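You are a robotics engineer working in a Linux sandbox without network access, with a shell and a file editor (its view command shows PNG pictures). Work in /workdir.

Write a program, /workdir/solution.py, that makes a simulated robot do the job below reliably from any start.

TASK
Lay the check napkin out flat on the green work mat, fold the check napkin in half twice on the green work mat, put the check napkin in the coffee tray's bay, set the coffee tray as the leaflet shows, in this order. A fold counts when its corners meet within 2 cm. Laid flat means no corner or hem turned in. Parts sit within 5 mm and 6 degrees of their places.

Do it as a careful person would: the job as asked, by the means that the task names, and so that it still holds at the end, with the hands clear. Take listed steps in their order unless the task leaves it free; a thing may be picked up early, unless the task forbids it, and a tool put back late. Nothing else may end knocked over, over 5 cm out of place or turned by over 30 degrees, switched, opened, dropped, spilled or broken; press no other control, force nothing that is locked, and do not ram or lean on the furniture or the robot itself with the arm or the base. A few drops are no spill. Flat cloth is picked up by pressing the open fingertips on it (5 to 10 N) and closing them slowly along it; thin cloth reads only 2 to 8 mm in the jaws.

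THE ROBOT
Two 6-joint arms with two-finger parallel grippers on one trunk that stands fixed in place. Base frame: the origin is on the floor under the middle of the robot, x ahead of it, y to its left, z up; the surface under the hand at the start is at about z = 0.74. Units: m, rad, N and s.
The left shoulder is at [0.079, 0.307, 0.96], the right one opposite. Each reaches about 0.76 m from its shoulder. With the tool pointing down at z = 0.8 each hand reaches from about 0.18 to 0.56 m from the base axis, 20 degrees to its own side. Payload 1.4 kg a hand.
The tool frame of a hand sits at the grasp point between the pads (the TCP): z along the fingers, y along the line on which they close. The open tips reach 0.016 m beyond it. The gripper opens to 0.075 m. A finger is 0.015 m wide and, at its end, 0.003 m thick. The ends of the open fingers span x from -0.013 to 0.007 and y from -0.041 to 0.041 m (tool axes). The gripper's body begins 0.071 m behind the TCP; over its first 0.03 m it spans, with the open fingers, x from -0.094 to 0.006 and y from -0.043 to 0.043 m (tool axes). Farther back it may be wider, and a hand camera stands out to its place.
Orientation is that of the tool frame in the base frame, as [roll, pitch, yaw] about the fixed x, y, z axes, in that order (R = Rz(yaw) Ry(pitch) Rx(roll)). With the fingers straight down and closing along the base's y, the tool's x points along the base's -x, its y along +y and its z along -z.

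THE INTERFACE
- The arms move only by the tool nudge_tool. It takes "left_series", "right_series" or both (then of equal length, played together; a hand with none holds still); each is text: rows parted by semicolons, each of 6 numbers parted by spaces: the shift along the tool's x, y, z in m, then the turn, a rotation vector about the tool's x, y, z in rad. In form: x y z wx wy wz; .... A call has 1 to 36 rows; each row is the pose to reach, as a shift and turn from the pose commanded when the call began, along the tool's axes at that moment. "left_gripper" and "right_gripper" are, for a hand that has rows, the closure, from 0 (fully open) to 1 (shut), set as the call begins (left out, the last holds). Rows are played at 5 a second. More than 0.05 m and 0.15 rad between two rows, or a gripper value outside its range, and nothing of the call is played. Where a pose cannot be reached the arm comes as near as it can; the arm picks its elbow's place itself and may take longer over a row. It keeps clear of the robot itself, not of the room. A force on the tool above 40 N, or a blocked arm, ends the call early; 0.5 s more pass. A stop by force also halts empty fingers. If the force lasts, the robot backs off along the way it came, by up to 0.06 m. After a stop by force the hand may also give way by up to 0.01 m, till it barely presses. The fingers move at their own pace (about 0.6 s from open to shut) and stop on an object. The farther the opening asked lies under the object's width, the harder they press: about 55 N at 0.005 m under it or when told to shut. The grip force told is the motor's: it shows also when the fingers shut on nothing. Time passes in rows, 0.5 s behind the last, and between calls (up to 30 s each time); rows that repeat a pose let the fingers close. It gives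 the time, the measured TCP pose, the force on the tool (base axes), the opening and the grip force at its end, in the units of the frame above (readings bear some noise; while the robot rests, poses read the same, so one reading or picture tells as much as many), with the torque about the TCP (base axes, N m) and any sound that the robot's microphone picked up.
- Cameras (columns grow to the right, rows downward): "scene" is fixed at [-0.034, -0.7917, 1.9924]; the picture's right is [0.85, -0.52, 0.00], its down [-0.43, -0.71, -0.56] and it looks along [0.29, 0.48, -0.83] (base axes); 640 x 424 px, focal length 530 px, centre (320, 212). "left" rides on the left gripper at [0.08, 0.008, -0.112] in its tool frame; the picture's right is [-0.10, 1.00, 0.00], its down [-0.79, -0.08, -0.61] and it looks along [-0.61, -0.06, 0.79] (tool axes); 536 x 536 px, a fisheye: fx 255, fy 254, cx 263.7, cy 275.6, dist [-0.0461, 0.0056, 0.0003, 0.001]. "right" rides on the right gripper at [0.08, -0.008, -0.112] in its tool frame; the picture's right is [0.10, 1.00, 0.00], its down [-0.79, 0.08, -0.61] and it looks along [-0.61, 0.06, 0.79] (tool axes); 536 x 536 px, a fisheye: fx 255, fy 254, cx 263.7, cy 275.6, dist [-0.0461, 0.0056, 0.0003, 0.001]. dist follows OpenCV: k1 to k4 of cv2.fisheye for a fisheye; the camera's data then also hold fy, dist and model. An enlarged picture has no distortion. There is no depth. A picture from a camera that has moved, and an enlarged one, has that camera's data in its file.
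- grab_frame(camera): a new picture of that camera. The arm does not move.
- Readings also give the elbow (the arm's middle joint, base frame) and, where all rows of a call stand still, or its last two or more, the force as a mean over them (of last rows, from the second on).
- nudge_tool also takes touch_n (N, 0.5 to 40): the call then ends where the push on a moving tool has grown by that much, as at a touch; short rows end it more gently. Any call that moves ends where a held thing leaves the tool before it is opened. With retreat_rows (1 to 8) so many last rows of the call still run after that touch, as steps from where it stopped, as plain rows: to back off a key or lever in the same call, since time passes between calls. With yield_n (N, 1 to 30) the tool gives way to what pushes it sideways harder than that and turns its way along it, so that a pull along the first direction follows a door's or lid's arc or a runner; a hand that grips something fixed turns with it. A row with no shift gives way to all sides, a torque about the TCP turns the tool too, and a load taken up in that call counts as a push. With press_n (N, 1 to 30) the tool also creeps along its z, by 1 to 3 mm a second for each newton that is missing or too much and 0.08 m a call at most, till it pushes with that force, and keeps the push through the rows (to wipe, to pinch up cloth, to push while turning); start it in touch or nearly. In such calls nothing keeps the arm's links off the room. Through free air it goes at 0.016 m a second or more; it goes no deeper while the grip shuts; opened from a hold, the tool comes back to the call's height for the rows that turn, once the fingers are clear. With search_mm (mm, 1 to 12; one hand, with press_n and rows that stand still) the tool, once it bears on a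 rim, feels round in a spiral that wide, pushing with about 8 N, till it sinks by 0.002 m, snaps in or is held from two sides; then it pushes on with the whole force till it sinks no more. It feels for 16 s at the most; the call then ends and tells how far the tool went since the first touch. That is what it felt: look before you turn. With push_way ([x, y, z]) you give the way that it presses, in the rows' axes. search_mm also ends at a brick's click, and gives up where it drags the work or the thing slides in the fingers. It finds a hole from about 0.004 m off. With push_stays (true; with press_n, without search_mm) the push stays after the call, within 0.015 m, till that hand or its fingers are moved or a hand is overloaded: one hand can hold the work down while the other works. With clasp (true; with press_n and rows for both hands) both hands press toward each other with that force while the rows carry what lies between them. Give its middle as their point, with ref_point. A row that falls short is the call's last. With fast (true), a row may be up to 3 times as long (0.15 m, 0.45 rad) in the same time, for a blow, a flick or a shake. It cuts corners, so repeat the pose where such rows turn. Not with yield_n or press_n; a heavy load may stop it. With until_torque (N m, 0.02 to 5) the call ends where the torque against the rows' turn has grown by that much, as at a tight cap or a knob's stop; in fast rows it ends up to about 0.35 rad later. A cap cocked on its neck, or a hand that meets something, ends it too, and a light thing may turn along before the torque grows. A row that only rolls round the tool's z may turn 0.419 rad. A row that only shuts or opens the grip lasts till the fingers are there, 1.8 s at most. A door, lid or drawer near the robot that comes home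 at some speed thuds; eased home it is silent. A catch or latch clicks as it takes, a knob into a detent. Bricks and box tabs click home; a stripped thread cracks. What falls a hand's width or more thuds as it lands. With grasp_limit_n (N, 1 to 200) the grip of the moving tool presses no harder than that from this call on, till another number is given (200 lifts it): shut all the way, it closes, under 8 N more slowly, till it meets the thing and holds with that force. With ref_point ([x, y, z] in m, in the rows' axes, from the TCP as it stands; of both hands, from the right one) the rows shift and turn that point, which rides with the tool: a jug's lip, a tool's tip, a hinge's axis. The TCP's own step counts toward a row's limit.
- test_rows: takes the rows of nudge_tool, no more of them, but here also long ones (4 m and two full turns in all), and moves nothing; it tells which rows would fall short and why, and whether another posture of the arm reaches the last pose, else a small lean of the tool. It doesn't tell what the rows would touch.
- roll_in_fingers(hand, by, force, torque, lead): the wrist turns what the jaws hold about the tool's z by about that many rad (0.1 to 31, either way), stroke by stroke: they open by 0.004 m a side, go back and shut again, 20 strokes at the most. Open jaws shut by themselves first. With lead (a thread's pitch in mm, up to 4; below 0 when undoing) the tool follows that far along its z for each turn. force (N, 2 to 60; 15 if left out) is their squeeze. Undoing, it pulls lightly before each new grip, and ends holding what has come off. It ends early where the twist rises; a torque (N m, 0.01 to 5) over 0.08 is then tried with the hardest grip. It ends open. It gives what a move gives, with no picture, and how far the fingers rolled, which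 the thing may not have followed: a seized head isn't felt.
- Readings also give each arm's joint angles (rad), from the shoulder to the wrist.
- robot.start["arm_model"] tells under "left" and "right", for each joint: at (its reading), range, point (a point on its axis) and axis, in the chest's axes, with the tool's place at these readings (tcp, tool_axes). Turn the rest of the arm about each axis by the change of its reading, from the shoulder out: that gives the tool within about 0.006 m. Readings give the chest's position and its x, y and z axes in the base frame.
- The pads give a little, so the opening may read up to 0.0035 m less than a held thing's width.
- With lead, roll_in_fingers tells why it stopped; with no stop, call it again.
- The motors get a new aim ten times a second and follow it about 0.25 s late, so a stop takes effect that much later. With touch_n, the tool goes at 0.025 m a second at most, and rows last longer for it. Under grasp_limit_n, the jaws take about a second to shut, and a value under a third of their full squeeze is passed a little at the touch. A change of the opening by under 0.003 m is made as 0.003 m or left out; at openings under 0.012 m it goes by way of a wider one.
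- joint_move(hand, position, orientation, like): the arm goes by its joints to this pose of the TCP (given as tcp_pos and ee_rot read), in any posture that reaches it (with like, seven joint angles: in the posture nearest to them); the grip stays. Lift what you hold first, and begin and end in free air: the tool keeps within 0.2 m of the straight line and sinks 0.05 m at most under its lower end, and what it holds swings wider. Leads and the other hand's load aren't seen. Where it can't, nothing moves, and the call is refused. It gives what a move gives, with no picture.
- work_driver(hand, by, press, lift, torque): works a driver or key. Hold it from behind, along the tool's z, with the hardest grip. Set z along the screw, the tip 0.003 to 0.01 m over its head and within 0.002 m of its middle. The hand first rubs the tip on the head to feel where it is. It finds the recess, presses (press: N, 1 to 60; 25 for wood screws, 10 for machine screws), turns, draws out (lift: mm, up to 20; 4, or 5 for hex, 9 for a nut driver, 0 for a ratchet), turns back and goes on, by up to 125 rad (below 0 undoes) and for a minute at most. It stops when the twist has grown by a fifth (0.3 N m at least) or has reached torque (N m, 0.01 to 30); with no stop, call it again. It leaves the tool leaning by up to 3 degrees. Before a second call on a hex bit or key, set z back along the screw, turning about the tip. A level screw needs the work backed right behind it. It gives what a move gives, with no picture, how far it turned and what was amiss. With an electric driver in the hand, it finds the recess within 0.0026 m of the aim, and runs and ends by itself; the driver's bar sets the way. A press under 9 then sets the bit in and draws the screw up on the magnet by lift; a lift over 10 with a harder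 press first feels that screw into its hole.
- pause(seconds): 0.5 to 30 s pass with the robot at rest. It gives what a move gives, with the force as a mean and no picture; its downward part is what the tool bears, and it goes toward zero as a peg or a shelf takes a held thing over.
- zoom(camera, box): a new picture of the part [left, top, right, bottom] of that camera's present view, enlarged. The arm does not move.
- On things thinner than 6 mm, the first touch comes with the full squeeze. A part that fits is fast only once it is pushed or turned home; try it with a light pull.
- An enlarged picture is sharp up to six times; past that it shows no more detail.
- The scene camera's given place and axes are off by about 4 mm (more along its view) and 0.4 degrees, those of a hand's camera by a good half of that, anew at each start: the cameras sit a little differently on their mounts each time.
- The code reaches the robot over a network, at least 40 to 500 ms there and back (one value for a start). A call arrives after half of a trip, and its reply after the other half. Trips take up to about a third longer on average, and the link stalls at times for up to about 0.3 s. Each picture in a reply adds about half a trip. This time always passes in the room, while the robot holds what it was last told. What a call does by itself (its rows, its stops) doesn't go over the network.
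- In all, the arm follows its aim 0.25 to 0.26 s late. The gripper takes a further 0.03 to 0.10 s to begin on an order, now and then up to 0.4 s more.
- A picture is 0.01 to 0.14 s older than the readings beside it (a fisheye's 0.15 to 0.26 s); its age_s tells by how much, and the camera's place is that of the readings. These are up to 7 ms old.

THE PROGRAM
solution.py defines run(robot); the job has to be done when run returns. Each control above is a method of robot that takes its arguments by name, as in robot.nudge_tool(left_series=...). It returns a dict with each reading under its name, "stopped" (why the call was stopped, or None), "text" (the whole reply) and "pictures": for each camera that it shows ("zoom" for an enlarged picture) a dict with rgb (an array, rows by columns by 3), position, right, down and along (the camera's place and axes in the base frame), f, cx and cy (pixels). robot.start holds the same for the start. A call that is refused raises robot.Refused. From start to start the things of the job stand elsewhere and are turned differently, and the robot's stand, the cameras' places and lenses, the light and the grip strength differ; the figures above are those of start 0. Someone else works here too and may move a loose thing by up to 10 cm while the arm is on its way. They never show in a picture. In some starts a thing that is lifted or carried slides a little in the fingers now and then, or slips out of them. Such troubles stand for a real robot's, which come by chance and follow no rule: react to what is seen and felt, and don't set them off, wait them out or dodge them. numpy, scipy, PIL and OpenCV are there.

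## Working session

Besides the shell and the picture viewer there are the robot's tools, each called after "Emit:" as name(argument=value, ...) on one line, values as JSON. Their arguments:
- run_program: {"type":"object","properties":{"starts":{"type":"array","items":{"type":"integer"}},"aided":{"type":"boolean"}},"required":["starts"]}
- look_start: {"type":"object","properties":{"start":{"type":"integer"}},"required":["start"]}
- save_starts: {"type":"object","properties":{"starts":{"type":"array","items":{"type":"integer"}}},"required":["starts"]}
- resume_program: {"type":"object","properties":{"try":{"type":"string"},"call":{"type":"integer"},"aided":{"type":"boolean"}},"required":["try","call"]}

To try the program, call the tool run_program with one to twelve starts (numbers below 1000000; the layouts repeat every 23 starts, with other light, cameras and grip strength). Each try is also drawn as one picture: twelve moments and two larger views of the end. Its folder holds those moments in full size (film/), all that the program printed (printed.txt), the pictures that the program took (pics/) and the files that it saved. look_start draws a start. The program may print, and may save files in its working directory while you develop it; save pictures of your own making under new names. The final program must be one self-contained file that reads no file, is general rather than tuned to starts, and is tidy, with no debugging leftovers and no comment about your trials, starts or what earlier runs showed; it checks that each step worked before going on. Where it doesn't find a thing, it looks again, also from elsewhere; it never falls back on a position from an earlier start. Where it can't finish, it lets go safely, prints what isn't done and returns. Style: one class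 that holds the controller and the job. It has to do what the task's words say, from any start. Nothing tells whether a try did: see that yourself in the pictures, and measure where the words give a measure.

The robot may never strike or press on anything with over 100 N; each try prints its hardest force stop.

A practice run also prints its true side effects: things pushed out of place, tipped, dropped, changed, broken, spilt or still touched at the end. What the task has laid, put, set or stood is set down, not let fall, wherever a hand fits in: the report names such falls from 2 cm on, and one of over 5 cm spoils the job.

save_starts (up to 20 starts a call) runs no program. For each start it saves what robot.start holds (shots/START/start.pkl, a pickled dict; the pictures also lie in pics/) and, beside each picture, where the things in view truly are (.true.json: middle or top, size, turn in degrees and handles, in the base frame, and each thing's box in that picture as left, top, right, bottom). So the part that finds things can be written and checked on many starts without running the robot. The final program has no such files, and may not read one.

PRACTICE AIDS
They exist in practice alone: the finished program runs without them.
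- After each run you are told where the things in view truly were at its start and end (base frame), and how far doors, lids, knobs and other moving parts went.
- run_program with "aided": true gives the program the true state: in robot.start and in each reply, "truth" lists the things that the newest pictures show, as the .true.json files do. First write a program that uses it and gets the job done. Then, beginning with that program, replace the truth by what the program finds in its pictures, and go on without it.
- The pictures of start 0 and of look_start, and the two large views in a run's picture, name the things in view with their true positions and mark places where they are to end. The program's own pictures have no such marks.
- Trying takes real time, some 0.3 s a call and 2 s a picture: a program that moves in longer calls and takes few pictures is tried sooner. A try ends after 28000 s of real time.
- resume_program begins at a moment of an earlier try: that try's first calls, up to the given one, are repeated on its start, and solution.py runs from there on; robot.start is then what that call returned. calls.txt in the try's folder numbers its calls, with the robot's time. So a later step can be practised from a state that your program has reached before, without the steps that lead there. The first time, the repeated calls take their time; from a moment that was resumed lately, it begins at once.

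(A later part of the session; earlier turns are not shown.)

View /workdir/v/a.png

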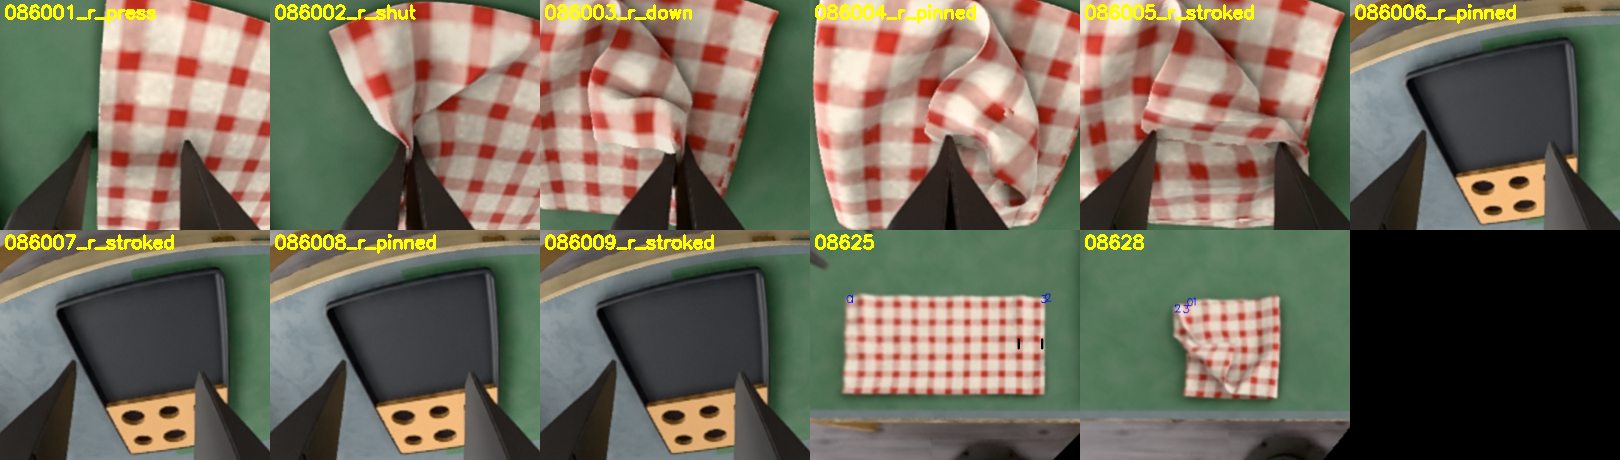

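```bash
cd /workdir; wc src/*.py; cat mk.sh ex.py e.py
```

```text
   53   411  2595 src/a_head.py
  197  1038  8568 src/b_geom.py
   89   559  4369 src/c_tray.py
  198  1422 10773 src/d_napkin.py
   88   320  5693 src/dev.py
  403  2341 22541 src/k_motion.py
  376  2646 21866 src/l_cloth.py
 1404  8737 76405 total
#!/bin/bash
# usage: mk.sh experiment.py
cat src/?_*.py | sed '/^def run(robot)/,$d' > solution.py; cat src/dev.py $1 >> solution.py; python3 -m py_compile solution.py
def begin(robot):
    j=Dev(robot); j.survey(); j.clear_the_mat(); return j
def guarded(j,f):
    try: f()
    except Exception as e:
        import traceback; j.pr('END',traceback.format_exc()[-900:])
def defects(napkin,limit=.0065):
    corners, short, stray = quadrangle(napkin); out=[]
    outline=napkin['outline']; middle=corners.mean(0)
    for a,b,gap in zip(corners,np.roll(corners,-1,0),short):
        along=unit(b-a); outward=along@about_z(90)[:2,:2]
        run,off=(outline-a)@along,(outline-a)@outward
        own=(run>.03)&(run<length(b-a)-.03)&(off>-.035)
        if -off[own].min()>limit: out.append((-off[own].min(),a+run[own][off[own].argmin()]*along,outward))
        if gap>limit: out.append((gap,a+[.01*np.sign(middle[0]-a[0]),0],A([0,np.sign(a[1]-middle[1])])))
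    return sorted(out,key=lambda d:-d[0])
def run(robot):
    v=variant()
    path='082_start1/state_v24'
    j=resumed(robot,'/workdir/runs/%s.pkl'%path); j.P={'snap':('right',) if v<184 else ()}
    def f():
        n=j.find_napkin(); j.folds_in(n); j.lay4('start')
        if v<184: j.fold_over(n)
        elif v==84: j.tried=[]; j.spread(n)
        else:
            for d,p,o in defects(n)[:3]:
                j.pr('L defect',d,p,o); j.stroke_out(p-.055*o,o)
        j.folds_in(j.find_napkin()); j.lay4('end')
    guarded(j,f)
```

```bash
cd /workdir; cat src/a_head.py src/b_geom.py src/c_tray.py
```

```text
"""Lay a napkin flat, fold it twice, put it in the coffee tray's bay and set the tray.

Lengths are in metres. Headings and leans given as plain numbers are in degrees. A hand's pose
is (place of the fingertips, tool axes), both in the base frame and corrected by the calibration.
"""
from itertools import permutations, product

import cv2
import numpy as np
from scipy.ndimage import binary_fill_holes, map_coordinates
from scipy.optimize import least_squares
from scipy.spatial.transform import Rotation

HANDS = ("left", "right")
SIDE = {"left": 1, "right": -1}
UP = np.array([0.0, 0.0, 1.0])
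TABLE = 0.74
CLEAR = TABLE + 0.115           # fingertips at this height pass over everything on the mat
MAT_DEPTH = 0.51

# The arms.
TIP = 0.016                     # from the TCP to the fingertips
JAW = 0.075
JOINTS = [0, 1, 3, 4, 5, 6]     # the readings also list a joint that never moves
STIFFNESS = np.array([80.0, 80.0, 80.0, 10.0, 10.0, 10.0])
FRICTION_LAG = np.array([0.004, 0.013, 0.010, 0.008, 0.005, 0.007])
# Balls (x, y, z, radius) that cover a hand, from the fingertips and in the tool's axes.
BULK = np.array([[-0.015, 0, -0.04, 0.028], [-0.065, 0, -0.085, 0.035], [-0.044, 0, -0.1, 0.055],
                 [-0.06, 0.035, -0.11, 0.035], [-0.06, -0.035, -0.11, 0.035], [-0.044, 0, -0.16, 0.045],
                 [-0.044, 0, -0.21, 0.055], [0.08, 0, -0.128, 0.028]])
TRUNK = 0.172                   # the hands keep ahead of this x
# How far off an arm may be: its joints, its fingertips at the home pose, its camera's mount.
ARM_SPREAD = np.array([0.008, 0.012, 0.016, 0.05, 0.025, 0.04] + [0.003] * 6)

# The coffee tray, in its own frame: x from its middle toward the cork insert.
TRAY_HALF = np.array([0.215, 0.125])
BAY = -0.095
BAY_FLOOR = TABLE + 0.006
CORK_TOP = TABLE + 0.018
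CORK_SPAN = (0.020, 0.208, 0.118)
HOLES = {"far left": (0.155, 0.075, 0.023), "far middle": (0.155, 0.0, 0.028),
         "far right": (0.155, -0.075, 0.023), "near left": (0.065, 0.075, 0.026),
         "near middle": (0.065, 0.0, 0.022), "near right": (0.065, -0.075, 0.026)}
CROCKERY_HALF = np.array([0.18, 0.095])


NAPKIN = 0.328
CHECK = 0.0296                  # the period of its pattern
PINCH = 0.04                    # the jaws' opening that takes up one layer
STUB = 0.04                     # from a corner to a pinch on its hem; nearer, the corner curls
SCOOP = 0.054                   # the jaws' opening that takes all layers at an edge
PLEAT = 0.049                   # how much of the cloth they gather there
CELL = 0.002                    # of the maps in which it is measured

# ---------------------------------------------------------------- geometry

def rotation(vector):
    return Rotation.from_rotvec(vector).as_matrix()


def rotation_vector(matrix):
    return Rotation.from_matrix(matrix).as_rotvec()


def about_z(degrees):
    return rotation(np.multiply.outer(np.radians(degrees), UP))


def length(vector):
    return np.linalg.norm(vector, axis=-1)


def unit(vector):
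    return vector / (length(vector)[..., None] + 1e-12)


def way(degrees):
    """The level unit vector with this heading."""
    return np.stack([np.cos(np.radians(degrees)), np.sin(np.radians(degrees))], -1)


def heading_of(vector):
    return np.degrees(np.arctan2(vector[..., 1], vector[..., 0]))


def wrap(degrees):
    return (degrees + 180) % 360 - 180


def at_height(place, z):
    place = np.asarray(place, float)[..., :2]
    return np.concatenate([place, np.zeros_like(place[..., :1]) + np.asarray(z)[..., None]], -1)


def placed(pose, points):
    """Points of a thing's own frame in the base frame, for its pose (x, y, heading)."""
    return pose[:2] + np.asarray(points, float)[..., :2] @ about_z(pose[2])[:2, :2].T


def unplaced(pose, points):
    """Points of the base frame in a thing's own frame."""
    return (np.asarray(points, float)[..., :2] - pose[:2]) @ about_z(pose[2])[:2, :2]


def pointing(heading, lean=0.0, tilt=0.0):
    """Tool axes: fingers down and closing across the heading; the tips lean ahead and tilt left."""
    return (about_z(heading) @ rotation([np.radians(tilt), 0, 0]) @ rotation([0, -np.radians(lean), 0])
            @ np.diag([-1.0, 1.0, -1.0]))


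def standing(place, z, heading, lean=0.0, tilt=0.0):
    """The pose in which the lowest edge of the fingertips stands z above the table at a place."""
    axes = pointing(heading, lean, tilt)
    return at_height(place, TABLE + z) - 0.005 * min(1, lean / 10) * axes[:, 0], axes


def forward(arm, joints):
    """TCP, tool axes, joint points and joint axes as the motors read them, for rows of angles."""
    turn = np.tile(np.eye(3), (len(joints), 1, 1))
    shift = np.zeros((len(joints), 3))
    points, axes = [], []
    for axis, point, angle in zip(arm["axis"], arm["point"], (joints - arm["at"]).T):
        points.append(turn @ point + shift)
        axes.append(turn @ axis)
        step = rotation(angle[:, None] * axis)
        shift = shift + np.einsum("nij,nj->ni", turn, point - step @ point)
        turn = turn @ step
    return turn @ arm["tcp"] + shift, turn @ arm["axes"], np.stack(points, 1), np.stack(axes, 1)


def true_pose(arm, joints, error):
    """Fingertips, tool axes and Jacobian, given the joints' offsets and the arm's shift."""
    tcp, axes, points, joint_axes = forward(arm, joints + error[:6])
    tip = tcp + TIP * axes[:, :, 2]
    return tip + error[6:9], axes, np.concatenate([np.cross(joint_axes, tip[:, None] - points), joint_axes], 2)


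def inverse(arm, tips, axes):
    """Joint angles for rows of poses, and which of them the arm reaches with room to spare."""
    tips, axes = np.reshape(tips, (-1, 3)), np.reshape(axes, (-1, 3, 3))
    bearing = heading_of(tips - arm["point"][0])
    joints = np.tile([0, 0.5, 1.5, 0.8, 1.57, 0], (len(tips), 1))
    joints[:, 0] = np.radians(bearing) * arm["axis"][0, 2]
    roll = np.radians(wrap(heading_of(axes[:, :, 1]) - 90 - bearing))
    joints[:, 5] = -np.clip(roll, -2, 2) * np.sign(arm["axis"][5] @ arm["axes"][:, 2])
    weight = np.array([1, 1, 1, 0.2, 0.2, 0.2])
    for _ in range(14):
        tip, now, jacobian = true_pose(arm, joints, arm["error"])
        miss = np.c_[tips - tip, rotation_vector(axes @ now.transpose(0, 2, 1))] * weight
        if length(miss).max() < 3e-5:
            break
        jacobian = jacobian * weight
        normal = jacobian @ jacobian.transpose(0, 2, 1) + 1e-5 * np.eye(6)
        step = np.linalg.solve(normal, jacobian @ miss[..., None])[..., 0]
        step *= np.minimum(1, 0.5 / (np.abs(step).max(1, keepdims=True) + 1e-9))
        joints = np.clip(joints + step, arm["low"], arm["high"])
    return joints, length(miss) < 4e-4


def leaning_inverse(arm, tips, axes):
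    """As inverse, but the tool leans away from the shoulder as far as each pose needs."""
    joints, reached = inverse(arm, tips, axes)
    short = np.flatnonzero(~reached)
    if len(short):
        angles = np.radians(np.arange(3, 76, 3))
        across = unit(np.cross(tips[short] - arm["point"][0], UP))
        leans = rotation((across[:, None] * angles[:, None]).reshape(-1, 3))
        found, good = inverse(arm, np.repeat(tips[short], len(angles), 0),
                              leans @ np.repeat(axes[short], len(angles), 0))
        good = good.reshape(len(short), -1)
        joints[short] = found.reshape(len(short), -1, 6)[np.arange(len(short)), good.argmax(1)]
        reached[short] = good.any(1)
    return joints, reached


# ---------------------------------------------------------------- pictures

def project(view, points):
    """Pixels (column, row) of points; far outside the picture where the lens can't see them."""
    local = (np.asarray(points, float) - view["position"]) @ view["axes"].T
    radius = np.hypot(local[..., 0], local[..., 1]) + 1e-12
    angle = np.arctan2(radius, local[..., 2])
    if "dist" in view:
        spread = angle * np.polyval(np.r_[view["dist"][::-1], 1], angle ** 2)
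        spread = np.where(spread < 0.98 * len(view["rgb"]) / 2 / view["f"], spread, 50)
    else:
        spread = np.tan(np.minimum(angle, 1.5))
    focal = np.array([view["f"], view.get("fy", view["f"])])
    return local[..., :2] * (spread / radius)[..., None] * focal + [view["cx"], view["cy"]]


def sample(image, pixels):
    return map_coordinates(image, np.moveaxis(pixels, -1, 0)[::-1], order=1)


def shifted(view, change, pivot):
    """The view with its camera turned about the pivot by change[:3] and moved by change[3:]."""
    turn = rotation(change[:3])
    return {**view, "axes": view["axes"] @ turn.T,
            "position": pivot + turn @ (view["position"] - pivot) + change[3:]}


def grid(middle, half, cell):
    """Level places round a middle; x grows with the row and y with the column."""
    xs, ys = (np.arange(-round(h / cell), round(h / cell) + 1) * cell for h in np.ones(2) * half)
    return np.stack(np.meshgrid(xs + middle[0], ys + middle[1], indexing="ij"), -1)


def from_above(view, places, z):
    """The colours that the view shows at a grid of places on one level; black where unseen."""
    pixels = project(view, at_height(places, z)).astype(np.float32)
    return cv2.remap(view["rgb"], pixels, None, cv2.INTER_LINEAR).astype(np.float32)


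def tints(rgb):
    """Red and blue against green, as logarithms: they change little with the light's strength."""
    logs = np.log(rgb.astype(np.float32) + 8)
    return logs[..., 0] - logs[..., 1], logs[..., 2] - logs[..., 1]


def best_match(image, places, pattern, half, headings, margin):
    """Score and pose (x, y, heading) at which a pattern, a function of own places, fits best."""
    cell = places[1, 0, 0] - places[0, 0, 0]
    inside = ((places > places[0, 0] + margin) & (places < places[-1, -1] - margin)).all(-1)
    own = grid((0, 0), half, cell)
    best = (-1.0, None)
    for heading in headings:
        value = pattern(own @ about_z(heading)[:2, :2])
        known = ~np.isnan(value)
        value = np.where(known, value - np.nanmean(value), 0).astype(np.float32)
        mask = known.astype(np.float32)
        total, squares, overlap = (cv2.filter2D(a, -1, b, borderType=cv2.BORDER_CONSTANT) for a, b
                                   in ((image, mask), (image ** 2, mask), (image, value)))
        spread = np.maximum(squares - total ** 2 / mask.sum(), 0.01 * mask.sum() * image.var())
        score = inside * overlap / np.sqrt(spread * (value ** 2).sum() + 1e-9)
        peak = np.unravel_index(score.argmax(), score.shape)
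        if score[peak] > best[0]:
            best = (score[peak], np.r_[places[peak], heading])
    return best


def edge_profiles(image, view, points, outward, reach):
    """Each outline point's pixel, the picture's direction across it, and the values that way."""
    pixels = project(view, points)
    along = project(view, points + 1e-3 * np.cross(outward, UP)) - pixels
    across = unit(along[:, ::-1] * [1, -1])
    across *= np.sign(((project(view, points + 1e-3 * outward) - pixels) * across).sum(1))[:, None]
    offsets = np.arange(-reach, reach + 0.01, 0.25)
    return pixels, across, offsets, sample(image, pixels[:, None] + offsets[:, None] * across[:, None])


# ---------------------------------------------------------------- finding the trays and the mat

def cork_pattern(own):
    """One on the cork and zero in its holes and round it, with the cork's middle as origin."""
    near, far, half = CORK_SPAN
    x, y = own[..., 0] + (near + far) / 2, own[..., 1]
    beyond = np.maximum(np.maximum(near - x, x - far), np.abs(y) - half)
    value = beyond < 0
    for hole_x, hole_y, radius in HOLES.values():
        value &= np.hypot(x - hole_x, y - hole_y) > 0.9 * radius
    return np.where(beyond < 0.016, value, np.nan)


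def cork_outline():
    """Points on the holes' rims and on the cork's free edge, and the way off the cork at each."""
    ring = way(np.arange(0, 360, 12))
    points = [np.array(hole[:2]) + hole[2] * ring for hole in HOLES.values()]
    across = np.arange(-0.105, 0.106, 0.0075)
    points.append(np.c_[np.full_like(across, CORK_SPAN[0]), across])
    return np.vstack(points), np.vstack([-ring] * len(HOLES) + [np.tile([-1, 0], (len(across), 1))])


def corkness(rgb):
    return np.clip(rgb[..., 0] - 0.6 * rgb[..., 2], 0, None)


def search_cork(view, middle, half, headings):
    """Score and rough pose of the coffee tray near a place."""
    places = grid(middle, np.asarray(half) + 0.15, 0.005)
    image = corkness(from_above(view, places, CORK_TOP))
    score, pose = best_match(image, places, cork_pattern, 0.175, headings, margin=0.15)
    return score, np.r_[placed(pose, [-np.mean(CORK_SPAN[:2]), 0]), pose[2]]


def fit_cork(view, tray, pivot, leeway):
    """The camera's change that lays the cork's outline on its edges, its covariance, the share
    of the outline that was found, and the median miss in pixels."""
    own, outward = cork_outline()
    points = at_height(placed(tray, own), CORK_TOP)
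    outward = at_height(outward, 0.0) @ about_z(tray[2]).T
    image = corkness(view["rgb"])
    scale = view["f"] / length(points.mean(0) - view["position"])
    leeway = np.r_[leeway, 0.5]     # the last unknown: how many pixels the bright cork blooms
    change = np.zeros(7)
    for reach in (0.009, 0.006, 0.004, 0.002, 0.001):
        pixels, across, offsets, values = edge_profiles(
            image, shifted(view, change[:6], pivot), points, outward, max(reach * scale, 1.5) + 1.5)
        level = np.percentile(values[:, 0], 80)
        fall = values[:, :-4] - values[:, 4:]
        edge = (fall[:, 1:-1] >= fall[:, :-2]) & (fall[:, 1:-1] > fall[:, 2:])
        edge &= (fall[:, 1:-1] > 0.06 * level) & (values[:, :-6] > 0.65 * level)
        seen = edge.any(1)
        if seen.mean() < 0.15:
            return change[:6], np.eye(6), 0.0, np.inf
        edges = (pixels + offsets[3:-3][edge.argmax(1)][:, None] * across)[seen]

        def misses(change):
            off = project(shifted(view, change[:6], pivot), points[seen]) - edges
            return np.r_[(off * across[seen]).sum(1) + change[6], change / leeway]

        fit = least_squares(misses, change, loss="cauchy", f_scale=0.7, x_scale=leeway, max_nfev=15)
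        change = fit.x
    miss = np.abs(fit.fun[:-7])
    covariance = np.linalg.inv(fit.jac.T @ fit.jac)[:6, :6]
    return change[:6], covariance, (miss < 0.8).sum() / len(seen), np.median(miss)


def greenness(rgb):
    red, blue = tints(rgb)
    return np.clip(np.minimum(-(red + blue) / 2, -2 * red), 0, 0.2)


def crockery_pattern(own):
    beyond = (np.abs(own) - CROCKERY_HALF).max(-1)
    return np.where(beyond < 0.025, beyond > 0, np.nan)


def survey_mat(views, tray):
    """The x of the mat's near edge, and the crockery tray's pose and score."""
    places = grid((0.5, 0.15), (0.45, 0.65), 0.005)
    green = np.max([greenness(from_above(view, places, TABLE + 0.003)) for view in views], 0)
    profile = np.percentile(green[:, np.abs(places[0, :, 1] - 0.05) < 0.4], 80, axis=1)
    near = places[(np.convolve(profile > 0.5 * profile.max(), np.ones(4))[3:] == 4).argmax(), 0, 0] - 0.0025
    on_mat = (places[..., 0] > near) & (places[..., 0] < near + MAT_DEPTH) & ~within(tray, TRAY_HALF + 0.02, places)
    white = np.max([from_above(view, places, TABLE + 0.003).min(-1) for view in views], 0)
    lure = np.where(on_mat, green + 0.1 * (1 - np.minimum(white / 160, 1)), 0.15).astype(np.float32)
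    score, crockery = best_match(lure, places, crockery_pattern, 0.24, np.arange(-30, 31, 3), 0.1)
    return near, crockery, score
```

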